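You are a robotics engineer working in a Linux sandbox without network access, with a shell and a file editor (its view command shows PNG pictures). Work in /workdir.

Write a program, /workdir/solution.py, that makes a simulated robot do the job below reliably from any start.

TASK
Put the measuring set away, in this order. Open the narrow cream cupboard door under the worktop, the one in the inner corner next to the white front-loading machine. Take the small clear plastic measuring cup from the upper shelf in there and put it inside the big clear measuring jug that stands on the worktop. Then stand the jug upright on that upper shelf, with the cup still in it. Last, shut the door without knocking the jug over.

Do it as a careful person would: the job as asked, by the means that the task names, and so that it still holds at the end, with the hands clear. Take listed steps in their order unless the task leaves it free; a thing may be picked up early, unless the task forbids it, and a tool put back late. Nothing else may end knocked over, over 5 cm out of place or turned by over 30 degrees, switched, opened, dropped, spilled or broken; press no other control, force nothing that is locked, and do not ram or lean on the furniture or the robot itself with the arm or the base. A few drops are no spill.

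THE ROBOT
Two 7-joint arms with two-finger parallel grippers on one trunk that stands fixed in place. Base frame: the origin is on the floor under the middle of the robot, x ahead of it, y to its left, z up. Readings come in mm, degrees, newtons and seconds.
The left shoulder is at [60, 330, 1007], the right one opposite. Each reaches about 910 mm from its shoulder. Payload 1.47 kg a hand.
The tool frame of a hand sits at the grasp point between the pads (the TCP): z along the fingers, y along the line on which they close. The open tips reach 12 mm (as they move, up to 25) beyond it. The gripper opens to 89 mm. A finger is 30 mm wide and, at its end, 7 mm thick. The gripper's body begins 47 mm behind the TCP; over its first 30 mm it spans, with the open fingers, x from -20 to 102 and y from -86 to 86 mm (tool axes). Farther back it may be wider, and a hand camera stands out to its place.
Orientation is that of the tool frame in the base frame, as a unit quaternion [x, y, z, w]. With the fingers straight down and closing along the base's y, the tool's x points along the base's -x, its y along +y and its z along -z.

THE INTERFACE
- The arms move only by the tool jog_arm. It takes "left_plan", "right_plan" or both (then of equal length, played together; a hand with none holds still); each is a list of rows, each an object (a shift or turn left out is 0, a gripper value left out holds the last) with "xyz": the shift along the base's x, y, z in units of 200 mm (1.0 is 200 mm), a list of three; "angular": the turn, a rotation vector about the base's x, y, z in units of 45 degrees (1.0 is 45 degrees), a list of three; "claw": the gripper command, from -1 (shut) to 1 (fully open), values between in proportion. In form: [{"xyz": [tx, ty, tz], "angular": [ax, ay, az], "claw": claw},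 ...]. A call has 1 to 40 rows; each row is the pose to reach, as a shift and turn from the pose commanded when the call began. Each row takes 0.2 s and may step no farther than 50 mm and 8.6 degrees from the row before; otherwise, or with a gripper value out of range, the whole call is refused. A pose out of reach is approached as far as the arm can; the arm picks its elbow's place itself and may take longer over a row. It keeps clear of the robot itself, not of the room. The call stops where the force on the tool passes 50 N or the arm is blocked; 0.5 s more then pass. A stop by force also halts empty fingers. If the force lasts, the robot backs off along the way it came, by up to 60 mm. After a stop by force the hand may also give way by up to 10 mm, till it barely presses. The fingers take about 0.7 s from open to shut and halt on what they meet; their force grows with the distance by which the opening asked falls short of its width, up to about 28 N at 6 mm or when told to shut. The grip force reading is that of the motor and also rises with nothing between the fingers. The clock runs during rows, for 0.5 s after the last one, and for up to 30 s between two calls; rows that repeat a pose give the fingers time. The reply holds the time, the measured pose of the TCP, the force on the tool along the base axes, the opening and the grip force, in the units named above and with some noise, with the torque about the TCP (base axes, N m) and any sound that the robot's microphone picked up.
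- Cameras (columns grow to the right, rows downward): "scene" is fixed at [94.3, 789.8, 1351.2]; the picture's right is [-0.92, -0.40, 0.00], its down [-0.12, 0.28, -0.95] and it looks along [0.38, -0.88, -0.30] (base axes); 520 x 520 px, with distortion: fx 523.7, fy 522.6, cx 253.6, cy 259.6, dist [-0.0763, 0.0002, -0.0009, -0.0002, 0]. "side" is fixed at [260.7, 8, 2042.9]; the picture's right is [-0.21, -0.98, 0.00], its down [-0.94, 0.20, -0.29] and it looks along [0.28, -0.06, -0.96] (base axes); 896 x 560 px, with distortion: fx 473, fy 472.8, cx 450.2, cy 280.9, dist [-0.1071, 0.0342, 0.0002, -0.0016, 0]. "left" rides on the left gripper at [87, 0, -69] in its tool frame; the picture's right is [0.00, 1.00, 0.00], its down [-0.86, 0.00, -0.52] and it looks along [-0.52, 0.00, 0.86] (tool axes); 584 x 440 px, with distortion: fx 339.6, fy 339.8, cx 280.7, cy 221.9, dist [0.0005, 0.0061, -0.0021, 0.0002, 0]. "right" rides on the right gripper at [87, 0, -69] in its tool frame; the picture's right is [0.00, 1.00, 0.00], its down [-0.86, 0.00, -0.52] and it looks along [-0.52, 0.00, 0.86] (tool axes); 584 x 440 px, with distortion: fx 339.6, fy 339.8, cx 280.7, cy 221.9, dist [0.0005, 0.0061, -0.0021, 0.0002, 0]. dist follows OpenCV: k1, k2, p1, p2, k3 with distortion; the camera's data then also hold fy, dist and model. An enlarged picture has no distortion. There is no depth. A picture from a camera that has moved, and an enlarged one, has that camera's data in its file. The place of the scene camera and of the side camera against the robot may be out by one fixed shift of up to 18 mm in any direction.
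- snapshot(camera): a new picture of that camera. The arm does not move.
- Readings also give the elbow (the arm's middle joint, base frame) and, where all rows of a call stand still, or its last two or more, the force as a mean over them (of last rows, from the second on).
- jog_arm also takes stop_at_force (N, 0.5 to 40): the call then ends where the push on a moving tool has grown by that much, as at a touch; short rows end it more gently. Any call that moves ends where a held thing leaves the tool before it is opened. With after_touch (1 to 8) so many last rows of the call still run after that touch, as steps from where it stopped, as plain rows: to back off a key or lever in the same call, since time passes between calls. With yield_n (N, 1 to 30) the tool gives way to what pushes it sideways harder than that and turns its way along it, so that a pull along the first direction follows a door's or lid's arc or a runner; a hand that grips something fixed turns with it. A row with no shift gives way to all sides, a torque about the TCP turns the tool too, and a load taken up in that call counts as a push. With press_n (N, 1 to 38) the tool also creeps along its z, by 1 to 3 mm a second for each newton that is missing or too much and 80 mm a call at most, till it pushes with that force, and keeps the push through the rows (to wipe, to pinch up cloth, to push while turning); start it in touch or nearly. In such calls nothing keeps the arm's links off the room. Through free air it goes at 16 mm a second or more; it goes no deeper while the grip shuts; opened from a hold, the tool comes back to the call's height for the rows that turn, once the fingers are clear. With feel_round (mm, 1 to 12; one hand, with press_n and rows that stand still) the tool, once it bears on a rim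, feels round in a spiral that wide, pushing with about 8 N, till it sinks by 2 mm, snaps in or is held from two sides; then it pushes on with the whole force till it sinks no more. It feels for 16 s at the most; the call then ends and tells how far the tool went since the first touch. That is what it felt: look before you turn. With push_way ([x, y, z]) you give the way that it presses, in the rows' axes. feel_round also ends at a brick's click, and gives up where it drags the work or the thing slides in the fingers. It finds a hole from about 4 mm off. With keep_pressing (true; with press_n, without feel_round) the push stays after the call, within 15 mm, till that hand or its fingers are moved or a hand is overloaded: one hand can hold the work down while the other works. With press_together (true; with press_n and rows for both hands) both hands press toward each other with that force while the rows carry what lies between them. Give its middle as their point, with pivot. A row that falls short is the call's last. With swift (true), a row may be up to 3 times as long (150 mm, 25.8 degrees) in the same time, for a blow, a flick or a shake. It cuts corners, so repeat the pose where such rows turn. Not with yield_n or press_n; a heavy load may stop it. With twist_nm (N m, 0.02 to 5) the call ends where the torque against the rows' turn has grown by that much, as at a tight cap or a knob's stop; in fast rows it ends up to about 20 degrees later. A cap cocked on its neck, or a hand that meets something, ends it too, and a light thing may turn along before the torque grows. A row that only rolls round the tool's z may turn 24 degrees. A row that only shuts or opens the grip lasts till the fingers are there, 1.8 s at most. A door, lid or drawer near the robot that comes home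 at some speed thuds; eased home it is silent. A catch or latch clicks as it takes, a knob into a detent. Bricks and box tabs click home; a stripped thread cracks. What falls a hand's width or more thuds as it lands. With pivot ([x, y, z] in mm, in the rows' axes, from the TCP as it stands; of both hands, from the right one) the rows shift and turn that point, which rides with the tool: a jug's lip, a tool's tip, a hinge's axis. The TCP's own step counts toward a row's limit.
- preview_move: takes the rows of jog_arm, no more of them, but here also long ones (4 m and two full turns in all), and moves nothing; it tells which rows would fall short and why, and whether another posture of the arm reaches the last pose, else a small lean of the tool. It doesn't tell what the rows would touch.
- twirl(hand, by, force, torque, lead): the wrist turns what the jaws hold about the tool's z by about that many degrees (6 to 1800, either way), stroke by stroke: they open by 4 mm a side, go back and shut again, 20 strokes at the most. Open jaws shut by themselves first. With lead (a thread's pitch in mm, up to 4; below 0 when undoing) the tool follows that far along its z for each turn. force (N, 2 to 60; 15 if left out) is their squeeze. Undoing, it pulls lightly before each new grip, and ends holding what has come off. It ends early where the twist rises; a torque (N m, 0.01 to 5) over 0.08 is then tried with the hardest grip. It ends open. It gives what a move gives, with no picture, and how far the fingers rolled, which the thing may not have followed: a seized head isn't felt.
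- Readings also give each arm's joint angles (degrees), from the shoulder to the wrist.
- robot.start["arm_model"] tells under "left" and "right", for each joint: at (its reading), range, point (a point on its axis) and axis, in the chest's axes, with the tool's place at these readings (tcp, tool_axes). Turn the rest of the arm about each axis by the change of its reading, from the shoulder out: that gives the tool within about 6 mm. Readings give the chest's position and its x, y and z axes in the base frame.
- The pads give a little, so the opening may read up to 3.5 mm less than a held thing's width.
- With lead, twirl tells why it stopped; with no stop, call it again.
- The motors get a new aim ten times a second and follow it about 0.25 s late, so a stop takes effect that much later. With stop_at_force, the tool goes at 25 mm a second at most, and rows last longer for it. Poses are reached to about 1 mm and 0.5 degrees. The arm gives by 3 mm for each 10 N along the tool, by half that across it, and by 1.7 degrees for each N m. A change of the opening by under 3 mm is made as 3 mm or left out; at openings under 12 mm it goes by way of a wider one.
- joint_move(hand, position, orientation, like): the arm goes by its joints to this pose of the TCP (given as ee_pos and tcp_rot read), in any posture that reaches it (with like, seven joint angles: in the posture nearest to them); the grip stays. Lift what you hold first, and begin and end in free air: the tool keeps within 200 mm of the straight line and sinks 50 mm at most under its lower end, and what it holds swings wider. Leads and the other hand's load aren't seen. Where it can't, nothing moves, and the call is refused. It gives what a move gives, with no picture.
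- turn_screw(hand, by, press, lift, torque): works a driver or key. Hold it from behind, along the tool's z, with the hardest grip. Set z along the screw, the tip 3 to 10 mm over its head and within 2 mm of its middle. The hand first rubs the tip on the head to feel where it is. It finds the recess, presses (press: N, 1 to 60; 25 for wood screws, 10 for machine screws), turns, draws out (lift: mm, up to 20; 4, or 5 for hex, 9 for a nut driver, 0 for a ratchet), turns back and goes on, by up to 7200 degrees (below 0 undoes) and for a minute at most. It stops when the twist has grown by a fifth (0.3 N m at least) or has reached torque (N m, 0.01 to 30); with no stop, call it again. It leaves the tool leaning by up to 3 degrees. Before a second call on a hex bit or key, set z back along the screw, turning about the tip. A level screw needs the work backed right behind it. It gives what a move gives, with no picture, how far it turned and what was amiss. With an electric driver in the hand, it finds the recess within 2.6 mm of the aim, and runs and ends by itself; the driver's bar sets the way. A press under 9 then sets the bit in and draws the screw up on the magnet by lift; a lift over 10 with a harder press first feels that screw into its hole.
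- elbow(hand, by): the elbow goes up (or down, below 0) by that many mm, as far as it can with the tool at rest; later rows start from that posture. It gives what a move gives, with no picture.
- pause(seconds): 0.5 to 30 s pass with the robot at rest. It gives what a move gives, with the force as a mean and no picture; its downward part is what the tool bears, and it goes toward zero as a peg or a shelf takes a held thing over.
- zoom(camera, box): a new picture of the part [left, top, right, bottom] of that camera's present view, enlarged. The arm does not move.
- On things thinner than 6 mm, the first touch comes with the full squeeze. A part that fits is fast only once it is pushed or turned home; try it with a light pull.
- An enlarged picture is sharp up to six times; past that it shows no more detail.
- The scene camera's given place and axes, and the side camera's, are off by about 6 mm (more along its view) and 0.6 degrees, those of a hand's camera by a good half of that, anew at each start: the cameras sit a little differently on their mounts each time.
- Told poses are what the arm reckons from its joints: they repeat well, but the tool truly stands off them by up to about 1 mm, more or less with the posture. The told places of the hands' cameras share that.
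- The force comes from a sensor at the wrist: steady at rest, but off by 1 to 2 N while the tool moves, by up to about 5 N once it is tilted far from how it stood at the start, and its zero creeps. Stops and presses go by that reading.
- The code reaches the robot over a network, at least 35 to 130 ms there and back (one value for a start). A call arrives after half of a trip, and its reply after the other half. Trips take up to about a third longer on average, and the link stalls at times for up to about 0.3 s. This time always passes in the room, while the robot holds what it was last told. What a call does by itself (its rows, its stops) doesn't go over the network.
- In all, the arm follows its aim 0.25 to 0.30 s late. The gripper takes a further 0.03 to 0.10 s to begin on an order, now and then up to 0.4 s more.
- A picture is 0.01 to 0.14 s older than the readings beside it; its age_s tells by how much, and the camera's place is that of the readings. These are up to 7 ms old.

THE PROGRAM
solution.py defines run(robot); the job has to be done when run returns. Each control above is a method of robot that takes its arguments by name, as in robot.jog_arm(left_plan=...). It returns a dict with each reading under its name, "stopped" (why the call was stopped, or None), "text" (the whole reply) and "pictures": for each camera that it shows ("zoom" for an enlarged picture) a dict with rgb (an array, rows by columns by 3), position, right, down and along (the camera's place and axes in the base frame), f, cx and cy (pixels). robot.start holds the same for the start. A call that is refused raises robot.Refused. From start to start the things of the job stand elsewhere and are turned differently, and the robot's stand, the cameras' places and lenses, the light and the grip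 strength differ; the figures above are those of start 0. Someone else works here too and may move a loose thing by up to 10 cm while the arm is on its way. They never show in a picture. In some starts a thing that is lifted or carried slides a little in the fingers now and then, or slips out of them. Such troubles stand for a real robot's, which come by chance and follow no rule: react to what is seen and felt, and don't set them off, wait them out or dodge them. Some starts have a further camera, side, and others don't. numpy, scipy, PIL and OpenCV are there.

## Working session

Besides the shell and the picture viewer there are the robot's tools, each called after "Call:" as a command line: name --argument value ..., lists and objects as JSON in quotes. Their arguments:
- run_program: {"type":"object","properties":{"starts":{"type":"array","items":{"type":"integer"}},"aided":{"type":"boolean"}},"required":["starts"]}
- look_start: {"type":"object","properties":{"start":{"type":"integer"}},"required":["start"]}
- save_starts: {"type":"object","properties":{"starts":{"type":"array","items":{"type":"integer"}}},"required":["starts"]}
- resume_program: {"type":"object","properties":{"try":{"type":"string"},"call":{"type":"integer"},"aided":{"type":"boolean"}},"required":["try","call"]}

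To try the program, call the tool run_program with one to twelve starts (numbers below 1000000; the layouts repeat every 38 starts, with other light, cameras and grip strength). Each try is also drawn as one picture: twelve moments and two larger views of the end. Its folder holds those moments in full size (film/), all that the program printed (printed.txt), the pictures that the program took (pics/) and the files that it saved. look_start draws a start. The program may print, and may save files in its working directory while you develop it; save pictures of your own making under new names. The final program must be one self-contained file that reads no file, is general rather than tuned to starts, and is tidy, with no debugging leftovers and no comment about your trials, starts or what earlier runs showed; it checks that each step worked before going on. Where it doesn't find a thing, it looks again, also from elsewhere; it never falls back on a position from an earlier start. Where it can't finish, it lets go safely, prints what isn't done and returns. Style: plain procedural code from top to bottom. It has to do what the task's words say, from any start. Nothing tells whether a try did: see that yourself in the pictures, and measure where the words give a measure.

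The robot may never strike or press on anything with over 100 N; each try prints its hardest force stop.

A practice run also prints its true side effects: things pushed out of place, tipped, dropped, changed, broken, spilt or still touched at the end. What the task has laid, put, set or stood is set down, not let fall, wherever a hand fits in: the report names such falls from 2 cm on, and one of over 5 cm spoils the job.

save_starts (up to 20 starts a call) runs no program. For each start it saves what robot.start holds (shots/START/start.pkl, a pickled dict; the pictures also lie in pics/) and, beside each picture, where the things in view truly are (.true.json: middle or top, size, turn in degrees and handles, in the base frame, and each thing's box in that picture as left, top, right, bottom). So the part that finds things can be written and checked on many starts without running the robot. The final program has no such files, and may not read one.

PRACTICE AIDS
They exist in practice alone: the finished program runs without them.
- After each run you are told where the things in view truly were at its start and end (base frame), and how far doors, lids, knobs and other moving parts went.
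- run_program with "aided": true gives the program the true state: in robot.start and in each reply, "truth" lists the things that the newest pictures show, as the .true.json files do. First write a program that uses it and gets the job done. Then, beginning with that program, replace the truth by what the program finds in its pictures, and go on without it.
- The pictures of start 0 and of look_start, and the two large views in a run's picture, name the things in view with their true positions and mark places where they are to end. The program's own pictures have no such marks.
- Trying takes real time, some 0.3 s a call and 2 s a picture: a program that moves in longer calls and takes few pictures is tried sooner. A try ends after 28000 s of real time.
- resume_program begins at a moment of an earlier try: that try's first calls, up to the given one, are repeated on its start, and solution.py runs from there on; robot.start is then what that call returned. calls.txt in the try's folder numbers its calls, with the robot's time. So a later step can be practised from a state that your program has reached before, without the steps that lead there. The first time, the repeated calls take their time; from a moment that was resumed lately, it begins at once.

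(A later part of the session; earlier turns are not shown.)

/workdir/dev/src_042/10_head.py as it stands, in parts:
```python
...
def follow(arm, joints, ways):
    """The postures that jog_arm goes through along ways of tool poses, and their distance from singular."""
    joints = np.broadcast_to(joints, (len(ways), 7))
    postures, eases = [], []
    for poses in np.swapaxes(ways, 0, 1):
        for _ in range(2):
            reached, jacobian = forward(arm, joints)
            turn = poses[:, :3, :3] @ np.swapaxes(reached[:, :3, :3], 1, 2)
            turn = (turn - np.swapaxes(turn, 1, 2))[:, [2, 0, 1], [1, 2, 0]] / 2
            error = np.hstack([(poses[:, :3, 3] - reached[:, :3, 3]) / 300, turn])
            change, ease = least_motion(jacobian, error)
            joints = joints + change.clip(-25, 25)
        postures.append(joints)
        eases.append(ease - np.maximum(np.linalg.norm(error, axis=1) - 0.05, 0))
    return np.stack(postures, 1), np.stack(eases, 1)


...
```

```bash
cd /workdir/dev; cat src/20_plan.py; cat src/50_door.py
```

```text
# ---------------------------------------------------------------- clearance

def tip_reach(gap):
    """How far the finger tips stand beyond the TCP at this opening."""
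    return 25 - 13 * (gap / WIDE_OPEN) ** 2


def finger_balls(gap):
    tip = tip_reach(gap)
    return [(x, sign * (gap / 2 + out), tip - back, radius) for sign in (1, -1) for x, out, back, radius in
            ((8, 3, 7, 7), (-8, 3, 7, 7), (0, 3, 28, 14), (0, 12, 55, 15), (0, 28, 80, 15))]


def body_balls(arm, joints, riding):
    """Centres (3, postures, balls) and radii of the arm's balls and of those that ride with the tool."""
    turns, points = link_frames(arm, joints)
    parts = [(turns[i] @ (arm["balls"][ARM_BALLS[:, 0] == i] - arm["points"][i]).T + points[i][:, None])
             for i in range(6)]
    parts.append(turns[6] @ (apply(arm["tool"], riding[:, :3]) - arm["points"][6]).T + points[6][:, None])
    centres = np.hstack(parts).reshape(len(joints), 3, -1).transpose(1, 0, 2)
    radii = np.concatenate([ARM_BALLS[:, 4], riding[:, 3]])
    return np.ascontiguousarray(centres, np.float32), radii.astype(np.float32)


def box_distance(centres, boxes):
    nearest = np.float32(1e4)
    for low, high in boxes:
        x, y, z = (np.abs(c - (a + b) / 2) - (b - a) / 2 for c, a, b in zip(centres, low, high))
        outside = np.sqrt(np.maximum(x, 0) ** 2 + np.maximum(y, 0) ** 2 + np.maximum(z, 0) ** 2)
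        nearest = np.minimum(nearest, outside + np.minimum(np.maximum(np.maximum(x, y), z), 0))
    return nearest


def thing_distance(centres, name, pose):
    nearest = np.float32(1e4)
    for along, radius, height in POSTS[name]:
        x, y, z = apply(pose, np.array([[along, 0, height / 2]]))[0].tolist()
        out = np.sqrt((centres[0] - x) ** 2 + (centres[1] - y) ** 2) - radius
        over = np.abs(centres[2] - z) - height / 2
        outside = np.sqrt(np.maximum(out, 0) ** 2 + np.maximum(over, 0) ** 2)
        nearest = np.minimum(nearest, outside + np.minimum(np.maximum(out, over), 0))
    return nearest


def ball_distance(a, a_radii, b, b_radii):
    squares = (a * a).sum(0)[:, :, None] + (b * b).sum(0)[:, None] - 2 * a.transpose(1, 2, 0) @ b.transpose(1, 0, 2)
    return ((np.sqrt(np.maximum(squares, 0)) - b_radii).min(2) - a_radii).min(1)


def margins(job, side, postures, eases, gap, load=None, door=None, busy=()):
    """How much room each posture (ways, steps) has: to the room, the robot, its limits and singularities.

    The hand's way is known better than the arm's, so its distances count more. The hand may touch the
    things that it is busy with; the door only with its fingers.
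    """
    arm, other = job["arms"][side], SIDES[side == "left"]
    joints = postures.reshape(-1, 7)
    riding = np.array(HAND + finger_balls(gap))
    hand, fingers, held = len(ARM_BALLS), len(ARM_BALLS) + len(HAND), len(ARM_BALLS) + len(riding)
    centres, radii = body_balls(arm, joints, riding if load is None else np.vstack([riding, load]))

    angle = np.radians(np.broadcast_to(job["door"] if door is None else door, postures.shape[:2]))
    sine, cosine = (f(angle).reshape(-1, 1).astype(np.float32) for f in (np.sin, np.cos))
    x, y, z = centres
    room = box_distance((cosine * x - sine * y, sine * x + cosine * y, z), DOOR)
    if "door" in busy:
        room[:, fingers:held] = 1e4
    room = np.minimum(room, box_distance(centres, FURNITURE + job["unseen"]))
    for name, pose in job["things"].items():
        count = hand if name in busy else len(radii)
        room[:, :count] = np.minimum(room[:, :count], thing_distance(centres[:, :, :count], name, pose))
    room -= radii
    if busy:
        room[:, hand:] *= 2
        room[:, fingers:held] *= 2

    link = np.concatenate([ARM_BALLS[:, 0], np.full(len(radii) - hand, 6)])
    frame = job["room"].astype(np.float32)
    in_base = np.tensordot(frame[:3, :3], centres[:, :, link > 0], 1) + frame[:3, 3, None, None]
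    resting = body_balls(job["arms"][other], joints_of(job, other)[None], np.array(HAND + finger_balls(WIDE_OPEN)))
    outer, inner, middle, some = link >= 5, link <= 1, (link == 2) | (link == 3), np.flatnonzero(link > 1)[::2]
    least = np.min([
        room[:, link > 0].min(1),
        (box_distance(in_base, TRUNK) - radii[link > 0]).min(1) - 10,
        ball_distance(centres[:, :, some], radii[some], resting[0][:, :, ::2], resting[1][::2]) - 45,
        ball_distance(centres[:, :, outer], radii[outer], centres[:, :, inner], radii[inner]) - 10,
        ball_distance(centres[:, :, hand:], radii[hand:], centres[:, :, middle], radii[middle]) - 5,
        3 * (np.minimum(joints - arm["range"][0], arm["range"][1] - joints).min(1) - 4),
        400 * (eases.ravel() - 0.08)], 0)
    return least.reshape(postures.shape[:2])


# ---------------------------------------------------------------- planning

def spread(dice, *ranges):
    """Columns of dice (numbers from 0 to 1), each spread over its range (low, high)."""
    return [low + (high - low) * dice[:, i:i + 1] for i, (low, high) in enumerate(ranges)]


def make_task(ways, gap, key=0, liking=0.0, load=None, door=None, busy=(), slack=0.0):
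    """Alternative ways (choices, steps, 4, 4) of doing one thing.

    Key is the step that is hardest to reach; slack is by how much a step may fall short of the usual margins.
    """
    return {"ways": ways, "gap": gap, "key": key, "liking": np.ravel(liking) + np.zeros(len(ways)),
            "load": load, "door": door, "busy": busy, "slack": slack}


def task_margins(job, side, task, ways, joints):
    """The least margin along each way when it is begun in the given posture."""
    postures, eases = follow(job["arms"][side], joints, ways)
    room = margins(job, side, postures, eases, task["gap"], task["load"], task["door"], task["busy"]) + task["slack"]
    return np.minimum(room.min(1), margins(job, side, postures[:, :1], eases[:, :1], task["gap"], task["load"])[:, 0])


def try_dice(job, side, task, seeds):
    """Search a posture for each way of the task; the ways that got one, the postures and their margins."""
    arm, key = job["arms"][side], task["key"]
    joints, error = solve(arm, seeds, task["ways"][:, key])
    kept = np.argsort(error)[:max(100, np.sum(error < 3e-3))]
    ease = least_motion(forward(arm, joints[kept])[1], np.zeros(6))[1] - error[kept]
    door = None if task["door"] is None else task["door"][key]
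    at_key = margins(job, side, joints[kept, None], ease, task["gap"], task["load"], door, task["busy"])[:, 0]
    roomy = np.argsort(-np.minimum(at_key, AMPLE), kind="stable")[:200]
    kept = kept[roomy]
    begins = follow(arm, joints[kept], task["ways"][kept, key::-1])[0][:, -1]
    room = np.maximum(task_margins(job, side, task, task["ways"][kept], begins), np.minimum(at_key[roomy], AMPLE) - 60)
    return kept, joints[kept], begins, room


def best_of_each_kind(postures, merit, count):
    """The best postures, shared out among the ways in which the wrist can be bent and wound."""
    order = np.argsort(-merit)
    kinds = (postures[order, 4:] > 0) @ [1, 2, 4]
    ranks = (kinds[:, None] == np.arange(8)).cumsum(0)[np.arange(len(order)), kinds]
    return order[np.argsort(ranks * 150 / count - merit[order])[:count]]


def options(job, side, maker, *details):
    """Breed ways in which this arm can do a task, each with a posture to begin in; None if there are none."""
    random = job["random"]
    dice, seeds = random.random((2000, DICE)), random.uniform(*job["arms"][side]["range"], (2000, 7))
    stock = job["stock"].get((side, maker), np.zeros((0, DICE + 7)))[-300:]
    dice[:len(stock)], seeds[:len(stock)] = stock[:, :DICE], stock[:, DICE:]
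    pool, bests = [], [-1e3] * 3
    for generation in range(40):
        task = maker(job, dice, *details)
        kept, joints, begins, room = try_dice(job, side, task, seeds)
        pool.append((dice[kept], joints, begins, room, task["ways"][kept], task["liking"][kept]))
        dice, joints, begins, room, ways, liking = (np.concatenate(part) for part in zip(*pool))
        merit = 2 * np.minimum(room, AMPLE) + (liking - liking.max()) * (room.max() > 2 * LEAST)
        parents = best_of_each_kind(joints, merit + random.gumbel(0, 3, len(room)), 30)
        job["stock"][side, maker] = np.vstack([stock, np.hstack([dice, joints])[parents]])
        bests.append(room.max())
        plenty = generation > 1 and np.sum(room > AMPLE) > 120 or generation > 10 and bests[-1] > 2 * LEAST
        if plenty or bests[-1] + 5 * (bests[-1] - bests[-4]) < generation - 45:
            break
        parents, strays = np.resize(parents, 200), random.random((2, 200, 1)) ** 1.5
        dice = 1 - np.abs(1 - np.abs(dice[parents] + random.normal(size=(200, DICE)) * 0.15 * strays[0]))
        seeds = joints[parents] + random.normal(size=(200, 7)) * 20 * strays[1]
    good = room > LEAST
    if not good.any():
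        return None
    return {**task, "ways": ways[good], "liking": liking[good], "begins": begins[good], "room": room[good]}


def merits_of(task):
    return 2 * np.minimum(task["room"], AMPLE) + task["liking"] if task else np.array([-1e3])


def tipped(poses, up, wanted):
    """The poses tipped so that their direction up (tool frame) points as wanted."""
    now = poses[..., :3, :3] @ up
    axis = np.cross(now, wanted)
    sine = np.linalg.norm(axis, axis=-1, keepdims=True) + 1e-9
    tips = Rotation.from_rotvec((axis / sine * np.arctan2(sine, (now * wanted).sum(-1, keepdims=True))).reshape(-1, 3))
    poses = poses.copy()
    poses[..., :3, :3] = tips.as_matrix().reshape(*poses.shape[:-2], 3, 3) @ poses[..., :3, :3]
    return poses


def free_margins(job, side, postures, eases):
    """Margins of travel from the present posture, with what the hand holds, allowing for the gaps between steps."""
    room = margins(job, side, postures, eases, job["travel gap"], held_balls(job))
    strides = np.abs(np.diff(postures, axis=1, prepend=postures[:, :1])) @ STRIDES
    leaving = np.maximum(LEAST + 5 - room[:, :1], 0) * np.maximum(1 - strides.cumsum(1) / 150, 0)
    return room + leaving - np.maximum(strides - 25, 0) / 2, strides.sum(1)


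def load_balls(name, grasp, lowest=-1e3):
    """The balls of a thing, from a lowest level up, in the tool frame; grasp is the tool in the thing's frame."""
    balls = np.array(LOADS[name], float)
    balls[:, 2] = np.maximum(balls[:, 2], balls[:, 3] + lowest)
    return np.hstack([apply(np.linalg.inv(grasp), balls[:, :3]), balls[:, 3:]])


def held_balls(job):
    return None if job["held"] is None else load_balls(*job["held"])


def upward(job):
    """The direction, in the tool frame, that has to stay about upright in travel; None if none has to."""
    return job["held"][1][2, :3] if job["held"] is not None and not job["turning over"] else None


def leg_poses(job, side, begins, ends):
    """Tool poses along straight lines from posture to posture; what the hand holds is not tipped on the way."""
    part = np.linspace(0, 1, 16)[:, None]
    part = part - 0.08 * np.sin(2 * np.pi * part)
    lines = begins[:, None] + part * (ends - begins)[:, None]
    poses = forward(job["arms"][side], lines.reshape(-1, 7))[0].reshape(len(ends), -1, 4, 4)
    up = upward(job)
    if up is None:
        return poses
    return tipped(poses, up, ((1 - part) * (poses[:, :1, :3, :3] @ up) + part * (poses[:, -1:, :3, :3] @ up)))


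def leg_costs(job, side, begins, ends):
    """Play through legs of a route, the tool's way first and then a swing of the elbow; tight ones cost more."""
    arm = job["arms"][side]
    moved = follow(arm, begins, leg_poses(job, side, begins, ends))
    postures, eases = (np.concatenate(part, 1) for part in zip(moved, swing(arm, moved[0][:, -1], ends)))
    room, length = free_margins(job, side, postures, eases)
    least = room.min(1) - np.maximum(np.abs(postures[:, -1] - ends) @ STRIDES - 15, 0)
    return np.where(least > LEAST, 150 + length + 5 * np.maximum(AMPLE + 5 - least, 0) ** 2, np.inf)


def stopovers(job, side, begins, ends):
    """Free postures scattered between the begins and the ends, some drawn to the space before the door."""
    arm, random, count = job["arms"][side], job["random"], len(begins)
    seeds = begins + random.beta(0.7, 0.4, (count, 1)) * (ends - begins)
    seeds += random.normal(size=(count, 7)) * random.uniform(2, 25, (count, 1))
    poses = forward(arm, seeds)[0]
    porch = random.uniform([-330, -380, 700], [-120, -120, 1200], (count, 3))
    poses[:, :3, 3] += random.uniform(-0.3, 1.2, (count, 1)).clip(0, 1) * (porch - poses[:, :3, 3])
    if upward(job) is not None:
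        poses = tipped(poses, upward(job), np.array([0, 0, 1.0]))
    joints, error = solve(arm, seeds, poses)
    room = margins(job, side, *follow(arm, joints, poses[:, None]), job["travel gap"], held_balls(job))[:, 0]
    return joints[(error < 3e-3) & (room > random.uniform(LEAST + 4, AMPLE + 10, count))][:60]


def trodden_postures(job, side):
    """The postures of earlier routes in which what the hand holds is about upright."""
    postures = np.array(job["trodden"][side])
    if upward(job) is None:
        return postures
    return postures[forward(job["arms"][side], postures)[0][:, 2, :3] @ upward(job) > 0.92]


def likely_goals(job, side, postures, loss):
    """A mixed choice of the postures that are near the present one and cost little in merit."""
    far = np.abs(postures - joints_of(job, side)) @ STRIDES + 1e4 * (np.abs(postures).max(1) > 176)
    return best_of_each_kind(postures, job["random"].gumbel(0, 6, len(far)) - (loss + far / 2) / 25, 70)


def goal_postures(job, side, task):
    """Some of the task's ways, their postures (also mirrored at the shoulder), and what each costs in merit."""
    loss = 25 * (merits_of(task).max() - merits_of(task))
    twins = (task["begins"] * [1, -1, 1, 1, 1, 1, 1] + [0, 180, 0, 180, 180, 180, 180]) % 360 - 180
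    twinned = likely_goals(job, side, twins, loss)
    room = task_margins(job, side, task, task["ways"][twinned], twins[twinned])
    twinned = twinned[room > np.clip(task["room"][twinned] - 5, LEAST, AMPLE - 5)]
    ways, postures = np.append(np.arange(len(loss)), twinned), np.vstack([task["begins"], twins[twinned]])
    picks = likely_goals(job, side, postures, loss[ways])
    return task["ways"][ways[picks]], postures[picks], loss[ways[picks]]


def next_legs(nodes, costs, spent, left, start):
    """Untried legs that may join the two nets, or add a posture to one; short ones first, least tried ends first."""
    apart = spatial.distance.cdist(nodes * SPACING, nodes * SPACING, "cityblock")
    reached, leads = np.isfinite(spent), np.isfinite(left)
    behind = np.where(reached, spent, (spent + apart).min(1))[:, None]
    ahead = np.where(leads, left, (left + apart).min(1))
    hopeful = (costs == 0) & (apart > 0) & (behind + apart / 2 + ahead + 150 < left[start])
    hopeful[:start] = False
    delay = apart + 12 * (np.isinf(costs).sum(1)[:, None] + np.isinf(costs).sum(0))
    legs = [(start, 0)]
    for kind, haste in ((np.outer(reached, leads), 1), (np.outer(reached, ~reached), 0), (np.outer(~leads, leads), 0)):
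        delays = np.where(hopeful & kind, delay + haste * np.isfinite(left[start]) * (behind + ahead) / 2, np.inf)
        pairs = {*enumerate(delays.argmin(1)), *zip(delays.argmin(0), range(len(nodes)))}
        legs += [pair for pair in sorted(pairs, key=lambda pair: delays[pair])[:90] if delays[pair] < np.inf]
    return np.transpose(legs)


def plan_route(job, side, task):
    """Grow nets of legs from here and from the task's beginnings until they meet; a way and the postures up to it."""
    ways, goals, loss = goal_postures(job, side, task)
    random, start = job["random"], len(goals)
    nodes = np.vstack([goals, joints_of(job, side), trodden_postures(job, side)])
    costs, patience = np.zeros((len(nodes), len(nodes))), 0
    ideal = (np.abs(goals - nodes[start]) @ STRIDES + loss).min()
    for attempt in range(30):
        spent, before = csgraph.dijkstra(costs, indices=start, return_predecessors=True)
        left = (csgraph.dijkstra(costs.T, indices=np.arange(start)) + loss[:, None]).min(0)
        if left[start] < 1.2 * ideal + 450 + 40 * patience ** 2:
            break
        patience += np.isfinite(left[start])
        if attempt:
            ends = np.vstack([random.choice(part, 150) for part in (goals, nodes[np.isfinite(left)])])
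            fresh = stopovers(job, side, random.choice(nodes[np.isfinite(spent)], len(ends)), random.permutation(ends))
            nodes, costs = np.vstack([nodes, fresh]), np.pad(costs, (0, len(fresh)))
            spent, left = (np.append(net, np.full(len(fresh), np.inf)) for net in (spent, left))
        a, b = next_legs(nodes, costs, spent, left, start)
        costs[a, b] = leg_costs(job, side, nodes[a], nodes[b])
    chain = [np.argmin(spent[:start] + loss)]
    while before[chain[0]] >= 0:
        chain.insert(0, before[chain[0]])
    if chain[0] != start:
        return None
    job["trodden"][side].extend(nodes[chain])
    return {"way": ways[chain[-1]], "postures": nodes[chain]}


# ---------------------------------------------------------------- the door

def widest_door(job):
    """How far the door can open before it comes near the robot's trunk."""
    angles = np.arange(30, DOOR_WIDEST + 1)
    edge = apply(job["room"] @ spin("z", -angles), np.array([(x, -DOOR_WIDTH, 710) for x in (0, DOOR_THICKNESS)]))
    clear = np.minimum.accumulate(box_distance(edge.T, TRUNK).min(0)) > 12
    return float(angles[clear].max(initial=30))


def knob_task(job, dice, end):
    """Come up to the knob, draw the door to the angle end, and back off."""
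    around, lean, skew = spread(dice, (-200, 200), (-42, 42), (-12, 12))
    door = np.concatenate([np.full(3, job["door"]), np.linspace(job["door"], end, 7), np.full(2, end)])
    back = np.array([66, 44, 22] + [0] * 7 + [18, 36]) + 14
    ways = spin("z", -door) @ shift(*KNOB) @ spin("x", around) @ aim(skew, lean) @ shift(z=-back)
    return make_task(ways, 56, 3, -(np.abs(lean) / 6 + np.abs(skew) / 3), door=door, busy=("door",))


def pushing_poses(door, face, radius, height, turn):
    """Poses of shut fingers that just touch the door's outer (face -1) or inner (face 1) side at these angles."""
    local = spin("z", door) @ turn
    tip = tip_reach(0)
    corners = apply(local, np.array([[x, y, z] for x in (-15, 15) for y in (-7, 7) for z in np.linspace(-45, 0, 10)]))
    nearest = np.where(corners[..., 2] + height[..., None] < DOOR_TOP + 3, face * corners[..., 0], 1e3).min(-1)
    return (spin("z", -door) @ shift(DOOR_THICKNESS * (face > 0) - face * nearest, -radius, height) @ local
            @ shift(z=-tip))


def widen_task(job, dice, end):
    """Dip the fingers behind the top of the door, sweep it to the angle end, and lift them out."""
    yaw, follow_door, pitch, roll, radius = spread(dice, (-180, 180), (0, 1), (55, 90), (-180, 180), (270, 335))
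    sweep = np.linspace(job["door"] - 5, end, 12)
    hand = np.concatenate([np.full(3, sweep[0]), sweep, np.full(4, end - 3)])
    door = np.maximum(np.maximum.accumulate(hand), job["door"])
    lift = np.array([90, 60, 30] + [0] * 13 + [30, 60, 90])
    turn = aim(yaw - follow_door * (hand - end), pitch, roll)
    ways = shift(z=lift) @ pushing_poses(hand, 1, radius, np.full(1, DOOR_TOP - 24), turn)
    return make_task(ways, 0, 3, pitch / 8, door=door, busy=("door",))


def shut_task(job, dice, end):
    """Dip the fingers before the door, push it to the angle end, and back off."""
    yaw, last_yaw, pitch, last_pitch, roll, radius, drop = spread(
        dice, (-90, 90), (-60, 60), (35, 90), (15, 50 if end < 10 else 90), (-180, 180), (200, 275), (40, 90))
    part = np.concatenate([np.zeros(3), np.linspace(0, 1, 16), np.ones(2)])
    hand = job["door"] + 5 + part * (end - job["door"] - 5) + np.array([0] * 19 + [6, 12])
    door = np.minimum(np.minimum.accumulate(hand), job["door"])
    lift = np.array([90, 60, 30] + [0] * 18)
    turn = aim(yaw + part * (last_yaw - yaw), pitch + part * (last_pitch - pitch), roll)
    height = DOOR_TOP - 26 - part * (drop - 26) * (end < 10)
    ways = shift(z=lift) @ pushing_poses(hand, -1, radius, height, turn)
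    liking = radius / 10 - np.abs(last_yaw) / 6 - np.abs(last_yaw - yaw) / 20
    return make_task(ways, 0, 18, liking, door=door, busy=("door",))


def crack_door(job):
    """Draw the door ajar by its knob."""
    side, way = reach(job, knob_task, AJAR)
    if side is None:
        return False
    if job["door"] == 0:
        refine_room(job, side)
    glide(job, side, way[:3])
    glide(job, side, way[3], stop_at_force=10)
    gripped = abs(set_gap(job, side, 0) - KNOB_WIDTH) < 6
    if gripped:
        begin = tool_pose(job, side)
        glide(job, side, way[4:10] @ np.linalg.inv(way[3]) @ begin, 10)
        gripped = gap_of(job, side) > KNOB_WIDTH / 2
        job["door"] -= difference(begin, tool_pose(job, side))[1][2]
    set_gap(job, side, 56)
    glide(job, side, tool_pose(job, side) @ shift(z=-36))
    return gripped


def widen_door(job):
    side, way = reach(job, widen_task, widest_door(job))
    if side is None:
        return False
    swept = glide(job, side, way[:4], 20) and glide(job, side, way[4:15], 14)
    job["door"] = widest_door(job)
    glide(job, side, way[15:])
    return swept


def push_door_shut(job, force):
    """Push the door until it stops; tells whether it stopped where it is shut."""
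    side, way = reach(job, shut_task, 0.0)
    if side is None:
        return False
    touched = (glide(job, side, way[:4], 20) and glide(job, side, way[4:17], 16)
               and not glide(job, side, [way[17], way[18], shift(x=14) @ way[18]], 4, stop_at_force=force))
    short = way[18, 0, 3] - tool_pose(job, side)[0, 3]
    shut = touched and short < 7
    job["door"] = 0.0 if shut else np.degrees(np.arcsin(np.clip(short / -way[18, 1, 3], 0, 0.94)))
    glide(job, side, shift(x=-45) @ tool_pose(job, side))
    if shut:
        park(job, side)
    return shut


def open_door(job):
    return any(crack_door(job) for _ in range(3)) and any(widen_door(job) for _ in range(3))


def shut_door(job):
    return any(push_door_shut(job, force) for force in (10, 22, 36))
```

```bash
cd /workdir; ls runs | tail -20; ls runs/042_start131 runs/042_start131/pics | head -150 | tr '\n' ' '; echo; sed -n 40,200p runs/042_start131/calls.txt | cut -c1-170
```

```text
040_start67
041_start102
041_start51
041_start58
041_start64
042_start126
042_start127
042_start128
042_start129
042_start130
042_start131
042_start132
042_start133
042_start134
042_start135
042_start136
042_start137
043_start128
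043_start131
043_start133
runs/042_start131: calls.txt film film.png pics printed.txt solution.py  runs/042_start131/pics: 000_left.json 000_left.png 000_right.json 000_right.png 000_scene.json 000_scene.png 000_side.json 000_side.png 006_right.json 006_right.png 007_right.json 007_right.png 008_zoom.json 008_zoom.png 014_right.json 014_right.png 036_right.json 036_right.png 037_zoom.json 037_zoom.png 043_right.json 043_right.png 044_zoom.json 044_zoom.png 057_right.json 057_right.png 064_right.json 064_right.png 065_right.json 065_right.png 066_zoom.json 066_zoom.png 074_right.json 074_right.png 075_zoom.json 075_zoom.png 086_right.json 086_right.png 092_right.json 092_right.png 093_right.json 093_right.png 094_zoom.json 094_zoom.png 102_right.json 102_right.png 103_zoom.json 103_zoom.png 112_right.json 112_right.png 118_right.json 118_right.png 119_right.json 119_right.png 120_zoom.json 120_zoom.png 126_right.json 126_right.png 127_zoom.json 127_zoom.png 138_right.json 138_right.png 142_right.json 142_right.png 144_right.json 144_right.png 151_right.json 151_right.png 152_right.json 152_right.png 153_zoom.json 153_zoom.png 158_right.json 158_right.png 159_zoom.json 159_zoom.png 168_right.json 168_right.png 174_right.json 174_right.png 175_right.json 175_right.png 176_zoom.json 176_zoom.png 184_right.json 184_right.png 185_zoom.json 185_zoom.png 192_right.json 192_right.png 197_right.json 197_right.png 198_right.json 198_right.png 199_zoom.json 199_zoom.png 205_right.json 205_right.png 206_zoom.json 206_zoom.png 217_right.json 217_right.png 223_right.json 223_right.png 224_right.json 224_right.png 225_zoom.json 225_zoom.png 232_right.json 232_right.png 233_zoom.json 233_zoom.png 241_right.json 241_right.png 246_right.json 246_right.png 247_right.json 247_right.png 248_zoom.json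 248_zoom.png 253_right.json 253_right.png 254_zoom.json 254_zoom.png 262_right.json 262_right.png 268_right.json 268_right.png 269_right.json 269_right.png 270_zoom.json 270_zoom.png 275_right.json 275_right.png 276_zoom.json 276_zoom.png 285_right.json 285_right.png 292_right.json 292_right.png 293_right.json 
40 116.1 s jog_arm
41 117.0 s jog_arm
42 117.0 s snapshot
43 119.9 s jog_arm
44 121.2 s jog_arm
45 125.5 s jog_arm
46 126.6 s elbow
47 126.7 s snapshot
48 126.7 s snapshot
49 127.6 s zoom
50 139.2 s jog_arm
51 140.2 s elbow
52 146.2 s jog_arm
53 148.8 s jog_arm
54 149.9 s elbow
55 150.0 s snapshot
56 150.7 s zoom
57 155.7 s jog_arm
58 157.9 s jog_arm
59 161.3 s jog_arm
60 162.5 s elbow
61 165.9 s jog_arm
62 169.1 s jog_arm
63 170.3 s elbow
64 171.2 s jog_arm
65 171.2 s snapshot
66 174.1 s jog_arm
67 175.5 s jog_arm
68 179.5 s jog_arm
69 180.6 s elbow
70 180.7 s snapshot
71 180.8 s snapshot
72 181.6 s zoom
73 192.4 s jog_arm
74 197.6 s jog_arm
75 200.4 s jog_arm
76 203.2 s jog_arm
77 204.3 s elbow
78 204.4 s snapshot
79 204.9 s zoom
80 209.6 s jog_arm
81 211.8 s jog_arm
82 215.1 s jog_arm
83 216.2 s elbow
84 219.6 s jog_arm
85 222.9 s jog_arm
86 223.7 s jog_arm
87 223.8 s snapshot
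88 226.7 s jog_arm
89 228.1 s jog_arm
90 229.5 s jog_arm
91 233.7 s jog_arm
92 233.8 s snapshot
93 233.9 s snapshot
94 234.7 s zoom
95 243.8 s jog_arm
96 250.2 s jog_arm
97 253.1 s jog_arm
98 254.1 s elbow
99 254.2 s snapshot
100 254.7 s zoom
101 261.1 s jog_arm
102 263.9 s jog_arm
103 266.5 s jog_arm
104 270.9 s jog_arm
105 272.0 s elbow
106 275.3 s jog_arm
107 276.2 s elbow
108 277.1 s jog_arm
109 277.1 s snapshot
110 279.0 s jog_arm
111 284.0 s jog_arm
112 285.2 s jog_arm
113 285.2 s snapshot
114 288.5 s jog_arm
115 288.5 s snapshot
116 294.5 s jog_arm
117 296.8 s jog_arm
118 298.3 s jog_arm
119 302.4 s jog_arm
120 303.3 s elbow
121 303.4 s snapshot
122 303.5 s snapshot
123 304.3 s zoom
124 313.7 s jog_arm
125 319.6 s jog_arm
126 323.1 s jog_arm
127 323.2 s snapshot
128 323.8 s zoom
129 328.6 s jog_arm
130 331.0 s jog_arm
131 334.4 s jog_arm
132 340.3 s jog_arm
133 341.4 s elbow
134 344.2 s jog_arm
135 345.1 s jog_arm
136 345.2 s snapshot
137 348.2 s jog_arm
138 349.5 s jog_arm
139 353.4 s jog_arm
140 354.4 s elbow
141 354.5 s snapshot
142 354.5 s snapshot
143 355.4 s zoom
144 365.5 s jog_arm
145 367.8 s jog_arm
146 371.8 s jog_arm
147 373.0 s elbow
148 376.0 s jog_arm
149 377.2 s elbow
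150 377.3 s snapshot
151 377.8 s zoom
152 383.1 s jog_arm
153 385.5 s jog_arm
154 388.9 s jog_arm
155 392.0 s jog_arm
156 392.8 s jog_arm
157 392.9 s snapshot
158 395.7 s jog_arm
159 397.1 s jog_arm
160 400.7 s jog_arm
161 401.8 s elbow
162 401.9 s snapshot
163 402.0 s snapshot
164 402.8 s zoom
165 416.6 s jog_arm
166 417.6 s elbow
167 419.6 s jog_arm
168 420.7 s elbow
169 420.8 s snapshot
170 421.2 s zoom
171 425.8 s jog_arm
172 428.1 s jog_arm
173 431.4 s jog_arm
174 432.5 s elbow
175 434.5 s jog_arm
176 435.9 s elbow
177 439.5 s jog_arm
178 440.5 s elbow
179 441.4 s jog_arm
180 441.4 s snapshot
181 444.4 s jog_arm
182 445.7 s jog_arm
183 447.4 s jog_arm
184 448.4 s elbow
185 452.4 s jog_arm
186 452.5 s snapshot
187 452.6 s snapshot
188 453.4 s zoom
189 464.5 s jog_arm
190 465.6 s elbow
191 469.8 s jog_arm
192 473.3 s jog_arm
193 474.4 s elbow
194 474.5 s snapshot
195 475.0 s zoom
196 479.1 s jog_arm
197 481.3 s jog_arm
198 484.1 s jog_arm
199 487.6 s jog_arm
200 490.4 s jog_arm
```

```bash
cd /workdir/dev; cat spy.py; cat s_full.py | tail -30; cat digest.py; cat pm.py; cat ed.py; cat build.sh
```

```text
"""Development only: logs calls, plans and fits of main.py."""
import os
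os.environ['OMP_NUM_THREADS']='1'
import sys,time,pickle,numpy as np,cv2,traceback
import main as M, harness, data, sim, vis
np.set_printoptions(precision=1,suppress=True,linewidth=200)
def wrap(name,f):
    o=getattr(M,name);o=getattr(o,'orig',o)
    def g(*a,**k): return f(o,*a,**k)
    g.orig=o;g.__name__=name;setattr(M,name,g)
NODS=[]
KEY={'jug':'measuring jug','cup':'egg water measure'}
def true_line(job,name):
    t=job['robot'].T.get(KEY[name])
    if not t: return ''
    c=M.apply(job['base'],np.array([t['centre']],float))[0];s=''
    if name=='jug':
        h=M.apply(job['base'],np.array(t['handles'],float))[0];a=M.heading_of(h-c);c=c-15.2*M.spin('z',a)[:3,0];s=f'yaw {a:.0f}'
    return f"| true {c[:2]} z {t['foot_top_z'][0]} {s} tilt {t['tilt']}"
def install():
    def best_fit(o,job,views,tint,edges,poses_of,ranges):
        r=o(job,views,tint,edges,poses_of,ranges);rb=job['robot'];rb.job=job;fr=sys._getframe(2);who=fr.f_code.co_name;name=fr.f_locals.get('name','')
        if who!='calibrate_camera':
            v=views[0];print(f'   FIT[{rb.n}] {who} {name} {r[0][:3,3]} yaw {M.heading_of(r[0][:,0]):.0f} tilt {np.degrees(np.arccos(r[0][2,2].clip(-1,1))):.0f} q {r[1]:.2f} share {r[2]:.2f}',true_line(job,name) if name else '')
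            cv2.imwrite(f'f{rb.n:03d}.jpg',data.label(data.draw(v,edges,r[0]),f'{rb.n} {who} {r[1]:.2f}'))
            pickle.dump({**v,'truth':dict(rb.T),'room':job['room'],'fit':r,'name':name,'held':job['held'],'belief':dict(job['things']),'guess':fr.f_locals.get('guess'),'ranges':ranges,'tint':tint,'tool':fr.f_locals.get('tool')},open(f'w{rb.n:03d}_{who}.pkl','wb'))
        return r
    wrap('best_fit',best_fit)
    def measure(o,job,side):
        h=job['held'];n=job['robot'].n;o(job,side)
        if job['robot'].n>n:
            import wv;T=M.tool_pose(job,side);g=np.linalg.inv(wv.held_truth(job['robot'].T[KEY['jug']],job['base'],T))@T
            print(f"   GRASP[{n+1}] moved {M.slippage(h[1],job['held'][1]):.0f} error {M.slippage(g,job['held'][1]):.0f} sure {job['sure']['jug']} true pads {(g@M.shift(z=10))[:3,3]} pitch {M.heading_of(-g[[0,2],2]):.0f}")
            if NODS:
                V=[]
                for a,b in NODS:
                    if a or b: M.glide(job,side,T@M.spin('x',a)@M.spin('y',b))
                    v=M.snapshot(job,side);U=M.tool_pose(job,side)
                    V.append({**v,'pose':np.linalg.inv(U)@v['pose'],'g':np.linalg.inv(wv.held_truth(job['robot'].T[KEY['jug']],job['base'],U))@U,'n':n,'tool':U,'before':h[1]})
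                M.glide(job,side,T);pickle.dump(V,open(f'nod{n:03d}.pkl','wb'))
                if M.slippage(g,job['held'][1])>12: job['held']='jug',g;print('   (grasp set from truth)')
                job['sure']['jug']=True
    wrap('measure_grasp',measure)
    def plan(o,job,side,task):
        t=time.time();r=o(job,side,task);print('   route',side,len(task['room']),r and sim.route_least(job,side,r),round(time.time()-t,1));return r
    wrap('plan_route',plan)
    def options(o,job,side,maker,*d):
        t=time.time();r=o(job,side,maker,*d);print('   options',side,maker.__name__,r and (len(r['room']),round(r['room'].max())),round(time.time()-t,1));return r
    wrap('options',options)
    def step(o,job,*a):
        n=o.__name__;job['robot'].job=job
        if n in('nest_cup','shelve_jug','shut_door','open_door','fetch_cup','lower_cup_into_jug','cover_and_draw'):
            pickle.dump({k:v for k,v in job.items() if k not in('robot','stock')},open(f"job{job['robot'].n:03d}_{n}.pkl",'wb'))
        print('>>',n,*[x for x in a if isinstance(x,(str,float,int))]);r=o(job,*a);print('<<',n,r);return r
    for n in 'survey search open_door nest_cup shelve_jug shut_door fetch_cup draw_cup_near cover_and_draw restage_jug set_aside pick lower lower_cup_into_jug lose_hold grip set_down'.split():
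        if hasattr(M,n): wrap(n,step)
def go(robot,f=None):
    install();t=time.time();rb=harness.Log(robot)
    try: (f or M.run)(rb)
    except Exception: print('CRASH',traceback.format_exc())
    print('END real',round(time.time()-t),'clock',rb.job and rb.job['reading']['clock']);print(' '*3000)
import sys;sys.path.insert(0,'/workdir/dev')
import spy
def run(robot): spy.go(robot)
"""digest.py RUNPREFIX: step sequence and anomalies of spy logs"""
import sys,glob,re,numpy as np
AB={'search':'S','restage_jug':'RJ','pick':'p','set_aside':'a','cover_and_draw':'COV','lower_cup_into_jug':'NEST','shelve_jug':'SHELF','shut_door':'SHUT','open_door':'OPEN','lose_hold':'LOST','let_go':'LETGO'}
def nums(s): return np.array(re.findall(r'-?\d+\.?\d*',s),float)
for pre in sys.argv[1:]:
  for d in sorted(glob.glob(f'/workdir/runs/{pre}*'),key=lambda d:int(d.split('start')[1])):
    L=open(d+'/printed.txt').read().split('\n');seq=[];odd=[]
    for l in L:
        w=l.split()
        if l.startswith('>>') and w[1] in AB: seq.append(AB[w[1]]+(w[3][0] if w[1]=='pick' else w[2][0] if w[1]=='search' else ''))
        if l.startswith('<<') and w[-1]=='False': seq.append('!'+w[1])
        m=re.match(r'\s+FIT\[(\d+)\] (\w+) (\w*) ?\[(.*?)\] yaw (\S+) tilt (\S+) q (\S+) share (\S+)(?: \| true \[(.*?)\] z (\S+) (?:yaw (\S+))? ?tilt (\S+))?',l)
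        if m:
            n,who,name,p,yaw,tilt,q,sh,tp,tz,tyaw,tt=m.groups();q=float(q)
            if who=='fit_standing' and tp:
                e=nums(p)[:2]-nums(tp);thr=.4 if name=='jug' else .26 if nums(p)[2]<800 else .48
                dy=(float(yaw)-float(tyaw)+180)%360-180 if tyaw else 0
                if np.linalg.norm(e)>10 or q*min(float(sh)/.7,1)**.5<thr*1.15 or abs(dy)>5 or float(tt)>3: odd.append(f'[{n}]{name}@{nums(p)[2]:.0f} e{np.round(e).astype(int)} dy{dy:.0f} q{q} s{sh} tt{tt}')
            if who=='cup_on_fingers' and q<.72: odd.append(f'[{n}]held cup q{q}')
            if who=='refine_room' and (q<.8 or abs(nums(p)[1])>6): odd.append(f'refine {nums(p)[1]} q{q}')
            if who=='fit_room' and q<1: odd.append(f'room q{q}')
        if 'GRASP' in l and (float(w[2])>9 or float(w[4])>8 or w[6]=='False'): odd.append(f'G{w[0][5:]}m{w[2]} e{w[4]} q{q}'+' UNSURE'*(w[6]=='False'))
        if 'route' in l and 'None' in l: odd.append('noroute')
        if 'heard' in l.lower() and 'click' not in l or 'CRASH' in l or 'Not done' in l or ('STOP' in l and 'as was asked' not in l): odd.append(l.strip()[:8]+'..'+l.strip()[-110:])
        if l.startswith('END'): seq.append(l[4:])
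    print(d.split('/')[-1],' '.join(seq))
    if odd: print('     ',' | '.join(odd))
"""pm.py RUN names...: montage of the program's pictures"""
import cv2,numpy as np,sys,glob
def mont(run,names,cols=4,S=.7):
    ims=[]
    for n in names:
        f=glob.glob(f'/workdir/runs/{run}/pics/{int(n):03d}_*.png')[0]
        im=cv2.resize(cv2.imread(f),(int(584*S),int(440*S)),interpolation=cv2.INTER_AREA);cv2.putText(im,n,(5,20),0,.6,(0,255,255),2);ims.append(im)
    ims+=[ims[0]*0]*(-len(ims)%cols);cv2.imwrite('m1.png',np.vstack([np.hstack(ims[i:i+cols]) for i in range(0,len(ims),cols)]))
mont(sys.argv[1],sys.argv[2:])
"""put(file, text): replace the top-level functions defined in text; drop(file, names); sub(file, old, new)"""
import re,subprocess
def span(s,name):
    m=re.search(r'^def '+name+r'\(',s,re.M)
    if not m: return None
    n=re.search(r'^(def |# ----|[A-Z_]+[ ,])',s[m.end():],re.M)
    return m.start(),(m.end()+n.start() if n else len(s))
def path(f):
    import glob;return glob.glob('/workdir/dev/src/'+f+'*')[0]
def put(f,text,after=None):
    p=path(f);s=open(p).read();last=after
    for part in re.split(r'^(?=def )',text,flags=re.M)[1:]:
        name=re.match(r'def (\w+)',part).group(1);part=part.rstrip()+'\n\n\n';sp=span(s,name)
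        if sp is None: e=span(s,last)[1] if last else len(s);sp=(e,e)
        s=s[:sp[0]]+part+s[sp[1]:];last=name
    open(p,'w').write(s);build()
def drop(f,*names):
    p=path(f);s=open(p).read()
    for n in names: a,b=span(s,n);s=s[:a]+s[b:]
    open(p,'w').write(s);build()
def sub(f,old,new):
    p=path(f);s=open(p).read();assert old in s,old;open(p,'w').write(s.replace(old,new));build()
def build(): subprocess.run('/workdir/dev/build.sh')
#!/bin/bash
cat /workdir/dev/src/*.py > /workdir/dev/main.py
```

```bash
cd /workdir; ls shots | tr '\n' ' '; echo; cat runs/042_start131/pics/057_right.json; echo; cat dev/data.py | head -90; ls runs/043_start131 | head -120 | tr '\n' ' '
```

```text
0 1 10 11 12 13 14 15 16 17 18 19 2 20 21 22 23 24 25 26 27 28 29 3 30 31 32 33 34 35 36 37 38 39 4 5 6 7 8 9 
{"position": [641.9, -240.5, 1191.8], "right": [-0.6479, -0.7618, -0.002], "down": [-0.5009, 0.428, -0.7523], "along": [0.5739, -0.4864, -0.6589], "f": 339.6, "cx": 280.7, "cy": 221.9, "fy": 339.8, "dist": [0.0005, 0.0061, -0.0021, 0.0002, 0], "model": "radial", "age_s": 0.114}
from sim import *
import glob,cv2,mont
def views(name,runs='*'):
    for f in sorted(glob.glob(f'/workdir/runs/{runs}/v*_{name}.pkl')):
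        v=pickle.load(open(f,'rb'));v['file']=f;yield v
def true_jug(v): return true_things(v['layout'],v['truth'])['jug']
def true_cup(v):
    c=v['truth']['egg water measure'];return np.linalg.inv(room_of(v['layout']))@M.shift(*c['centre'][:2],c['foot_top_z'][0])
def plane(v,X,a,b,ra,rb,fix,res=0.3,g=10):
    A=np.arange(ra[0],ra[1],res);B=np.arange(rb[1],rb[0],-res);P=np.full((len(B),len(A),3),float(fix));P[...,a]=A[None];P[...,b]=B[:,None]
    im=M.sample(v['rgb'],M.project(v,P@X[:3,:3].T+X[:3,3]))[:,:,::-1].copy();o=im.copy()
    for k in range(-1000,1000,g):
        x=int((k-ra[0])/res);y=int((rb[1]-k)/res);c=(255,0,0) if k%(5*g)==0 else (255,255,0)
        cv2.line(o,(x,0),(x,9999),c,1);cv2.line(o,(0,y),(9999,y),c,1)
    im=cv2.addWeighted(im,.85,o,.15,0)
    for k in range(-1000,1000,5*g):
        cv2.putText(im,str(k),(int((k-ra[0])/res),12),0,.45,(0,0,255),1);cv2.putText(im,str(k),(0,int((rb[1]-k)/res)),0,.45,(0,0,255),1)
    return im
def draw(v,edges,X,col=(0,0,255),im=None,k=1):
    if im is None:
        im=v['rgb'][:,:,::-1].copy()
        if 'unhidden' in v: im[cv2.morphologyEx(v['unhidden'],cv2.MORPH_GRADIENT,np.ones((2,2)))>0]=(255,0,0)
        im=cv2.resize(im,None,fx=k,fy=k,interpolation=cv2.INTER_CUBIC)
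    eye=(np.linalg.inv(X)@v['pose'])[:3,3];s=sum(np.sign(((eye-edges[:,0])*edges[:,f]).sum(1)) for f in (2,3))
    for a,b in M.project(v,M.apply(X,edges[s!=0,:2])):
        if min(a.min(),b.min())>-5000: cv2.line(im,tuple((((a+.5)*k-.5)*16).astype(int)),tuple((((b+.5)*k-.5)*16).astype(int)),col,1,cv2.LINE_AA,4)
    return im
import re,os
MO=pickle.load(open('/workdir/dev/mounts.pkl','rb'))
def cal(v):
    if 'unhidden' in v: return v
    s=int(re.search(r'start(\d+)',v['file']).group(1));job={'base':np.linalg.inv(v['room']),'reading':v['reading'],'mounts':MO[s]}
    h=min(M.SIDES,key=lambda h:np.linalg.norm((M.tool_pose(job,h)@M.CAMERA-v['pose'])[:3,3]));P=v['room']@v['pose'];K=v['lens']
    pic={'rgb':v['rgb'],'f':K[0,0],'fy':K[1,1],'cx':K[0,2],'cy':K[1,2],'position':P[:3,3],'right':P[:3,0],'down':P[:3,1],'along':P[:3,2]}
    return {**v,**M.hand_view(job,h,pic),'tool':M.tool_pose(job,h),'gap':M.gap_of(job,h),'tag':v['file'].split('runs/')[1].replace('_start','s').replace('.pkl','')}
J={'random':np.random.default_rng(0)}
np.set_printoptions(precision=2,suppress=True,linewidth=200)
def stats(R):
    R=np.array(R);print('n',len(R));print('med',np.median(R,0));print('std',R.std(0));print('min',R.min(0));print('max',R.max(0))
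def label(im,t):
    cv2.putText(im,t,(4,18),0,.6,(0,255,255),2);return im
calls.txt f000.jpg f005.jpg f006.jpg f011.jpg f028.jpg f029.jpg f039.jpg f040.jpg f052.jpg f056.jpg f058.jpg f060.jpg f065.jpg f067.jpg f072.jpg f075.jpg f080.jpg f083.jpg f086.jpg f091.jpg f094.jpg f098.jpg f101.jpg f103.jpg f105.jpg f110.jpg f113.jpg f115.jpg f120.jpg f126.jpg f127.jpg f133.jpg f134.jpg f149.jpg f150.jpg f156.jpg f157.jpg f162.jpg f169.jpg f174.jpg f175.jpg f185.jpg f189.jpg f191.jpg f193.jpg f195.jpg f200.jpg f202.jpg f205.jpg f210.jpg f213.jpg f218.jpg f221.jpg f224.jpg f230.jpg f231.jpg film film.png job006_open_door.pkl job025_nest_cup.pkl job032_fetch_cup.pkl job057_cover_and_draw.pkl job127_fetch_cup.pkl job150_lower_cup_into_jug.pkl job175_shelve_jug.pkl job231_shut_door.pkl pics printed.txt solution.py w000_fit_room.pkl w005_fit_standing.pkl w006_fit_standing.pkl w011_refine_room.pkl w028_fit_standing.pkl w029_fit_standing.pkl w039_fit_standing.pkl w040_fit_standing.pkl w052_fit_standing.pkl w056_fit_standing.pkl w058_fit_grasp.pkl w060_fit_grasp.pkl w065_fit_grasp.pkl w067_fit_grasp.pkl w072_fit_grasp.pkl w075_fit_grasp.pkl w080_fit_grasp.pkl w083_fit_grasp.pkl w086_fit_grasp.pkl w091_fit_grasp.pkl w094_fit_grasp.pkl w098_fit_grasp.pkl w101_fit_grasp.pkl w103_fit_grasp.pkl w105_fit_grasp.pkl w110_fit_grasp.pkl w113_fit_grasp.pkl w115_fit_grasp.pkl w120_fit_standing.pkl w126_fit_standing.pkl w127_fit_standing.pkl w133_fit_standing.pkl w134_fit_standing.pkl w149_fit_standing.pkl w150_fit_standing.pkl w156_fit_standing.pkl w157_fit_standing.pkl w162_cup_on_fingers.pkl w169_fit_standing.pkl w174_fit_standing.pkl w175_fit_standing.pkl w185_fit_standing.pkl w189_fit_standing.pkl w191_fit_grasp.pkl w193_fit_grasp.pkl w195_fit_grasp.pkl w200_fit_grasp.pkl w202_fit_grasp.pkl w205_fit_grasp.pkl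 w210_fit_grasp.pkl 
```

```bash
cd /workdir/dev; python3 digest.py 043; grep -n "fit_standing jug" ../runs/043_start131/printed.txt | cut -c1-200 | head -40
```

```text
043_start128 Sj OPEN Sc pj COV a Sc pc a NEST pc SHELF pj SHUT real 983 clock 459.1
      G[68]m10 e8 q0.47 | G[71]m2 e10 q0.46 | G[73]m0 e10 q0.44
043_start131 Sj OPEN Sc pj COV a Sc pc a NEST pc SHELF pj SHUT real 1136 clock 523.2
      [5]jug@936 e[3 4] dy5 q0.34 s1.00 tt0 | [56]jug@936 e[13 -2] dy161 q0.52 s0.73 tt0 | G[60]m16 e3 q0.46 | G[67]m0 e4 q0.31 UNSURE | G[86]m12 e6 q0.49 | G[105]m0 e13 q0.31 | G[115]m7 e13 q0.54 | [150]cup@936 e[ 0 -3] dy0 q0.55 s1.00 tt0 | [189]jug@936 e[ 9 -5] dy0 q0.75 s0.52 tt0 | G[195]m22 e14 q0.6 | G[202]m3 e14 q0.61 | G[205]m10 e4 q0.69 | G[213]m12 e4 q0.63
043_start133 Sj OPEN Sc !draw_cup_near pj COV a !draw_cup_near pj COV a LOST !set_aside Sj Sj Sj Sj Sj Sj Sj !nest_cup real 861 clock 401.4
      G[69]m37 e2 q0.64 | [112]jug@936 e[-1 -1] dy-1 q0.39 s0.86 tt0 | G[114]m109 e9 q0.61 | G[120]m1 e9 q0.6 | G[121]m1 e9 q0.58 | G[124]m0 e53 q0.22 UNSURE | G[133]m0 e53 q0.27 | [139] jo.. STOP stopped in row 30 (right hand): the held thing left the tool; the commanded pose is now the measured one | [149]jug@936 e[183 249] dy145 q0.28 s1.00 tt86 | [150]jug@936 e[175 256] dy125 q0.26 s1.00 tt86 | [153]jug@936 e[196 267] dy136 q0.23 s0.91 tt86 | [154]jug@936 e[193 268] dy133 q0.2 s0.95 tt86 | [156]jug@936 e[-24  24] dy112 q0.29 s0.92 tt86 | [157]jug@936 e[-24  23] dy113 q0.28 s0.94 tt86 | [161]jug@533 e[215 371] dy145 q0.25 s1.00 tt86 | [162]jug@533 e[215 369] dy154 q0.27 s1.00 tt86 | [165]jug@936 e[184 251] dy143 q0.27 s1.00 tt86 | [166]jug@936 e[185 249] dy142 q0.2 s1.00 tt86 | [171]jug@533 e[193 358] dy153 q0.31 s1.00 tt86 | [172]jug@533 e[194 364] dy154 q0.25 s1.00 tt86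 | [174]jug@936 e[555 179] dy-164 q0.29 s0.79 tt86 | [175]jug@936 e[547 226] dy-145 q0.26 s0.98 tt86 | Not done..Not done: put the cup into the jug; stand the jug on the shelf; shut the door
14:   FIT[5] fit_standing jug [ 333.7 -207.   936. ] yaw -172 tilt 0 q 0.34 share 1.00 | true [ 330.9 -211.4] z 936.0 yaw -177 tilt 0
16:   FIT[6] fit_standing jug [ 332.3 -215.   936. ] yaw -177 tilt 0 q 0.51 share 1.00 | true [ 330.9 -211.4] z 936.0 yaw -177 tilt 0
111:   FIT[52] fit_standing jug [ 335.3 -209.6  936. ] yaw -177 tilt 0 q 0.48 share 1.00 | true [ 334.5 -207.7] z 936.0 yaw -177 tilt 0
117:   FIT[56] fit_standing jug [ 347.2 -209.3  936. ] yaw -16 tilt 0 q 0.52 share 0.73 | true [ 334.5 -207.7] z 936.0 yaw -177 tilt 0
232:   FIT[120] fit_standing jug [ 124.95 -388.08  936.  ] yaw 155 tilt 0 q 0.51 share 0.92 | true [ 123.63 -385.52] z 936.0 yaw 156 tilt 0
328:   FIT[169] fit_standing jug [ 123.77 -385.7   936.  ] yaw 156 tilt 0 q 0.69 share 0.94 | true [ 123.63 -385.52] z 936.0 yaw 156 tilt 0
361:   FIT[185] fit_standing jug [ 124.42 -388.7   936.  ] yaw 155 tilt 0 q 0.48 share 1.00 | true [ 124.41 -386.06] z 936.0 yaw 157 tilt 0
367:   FIT[189] fit_standing jug [ 132.85 -390.71  936.  ] yaw 156 tilt 0 q 0.75 share 0.52 | true [ 123.63 -385.52] z 936.0 yaw 156 tilt 0
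440:   FIT[230] fit_standing jug [ 215.52 -175.73  533.  ] yaw -174 tilt 0 q 0.93 share 1.00 | true [ 222.84 -172.26] z 533.0 yaw -177 tilt 0
442:   FIT[231] fit_standing jug [ 214.73 -175.93  533.  ] yaw -176 tilt 0 q 0.78 share 1.00 | true [ 222.84 -172.26] z 533.0 yaw -177 tilt 0
```

```bash
cd /workdir/dev; sed -i 's/,None,fx=.7,fy=.7))/,(438,330)))/; s/range(2):/range(1):/; s/np.round(R\[-1\]\[1:\],2)/"%.3f %.2f"%R[-1][1:]/' t32.py; python3 t32.py
```

```text
57 [ 332.6 -204.3] -174 False 0.398 0.96
65 [ 329.2 -216.2] 178 True 0.505 1.00
66 [ 322.  -210.8] -175 True 0.512 1.00
86 [ 331.8 -204.1] -174 False 0.392 1.00
93 [ 327.2 -219. ] 178 True 0.533 1.00
94 [ 323.4 -215. ] -177 True 0.487 1.00
112 [ 333.  -204.6] -174 False 0.371 1.00
119 [ 326.4 -212.5] -177 True 0.407 1.00
120 [ 325.2 -212.1] -177 True 0.426 1.00
138 [ 334.8 -208.4] -176 True 0.442 1.00
168 [ 285.1 -182.1] -165 False 0.375 1.00
192 [ 284.6 -182.5] -166 False 0.383 1.00
217 [ 285.4 -182.4] -166 True 0.406 1.00
241 [ 284.7 -182.1] -166 False 0.394 1.00
262 [ 284.4 -182.4] -165 False 0.396 0.99
285 [ 285.7 -182.3] -166 False 0.381 1.00
```

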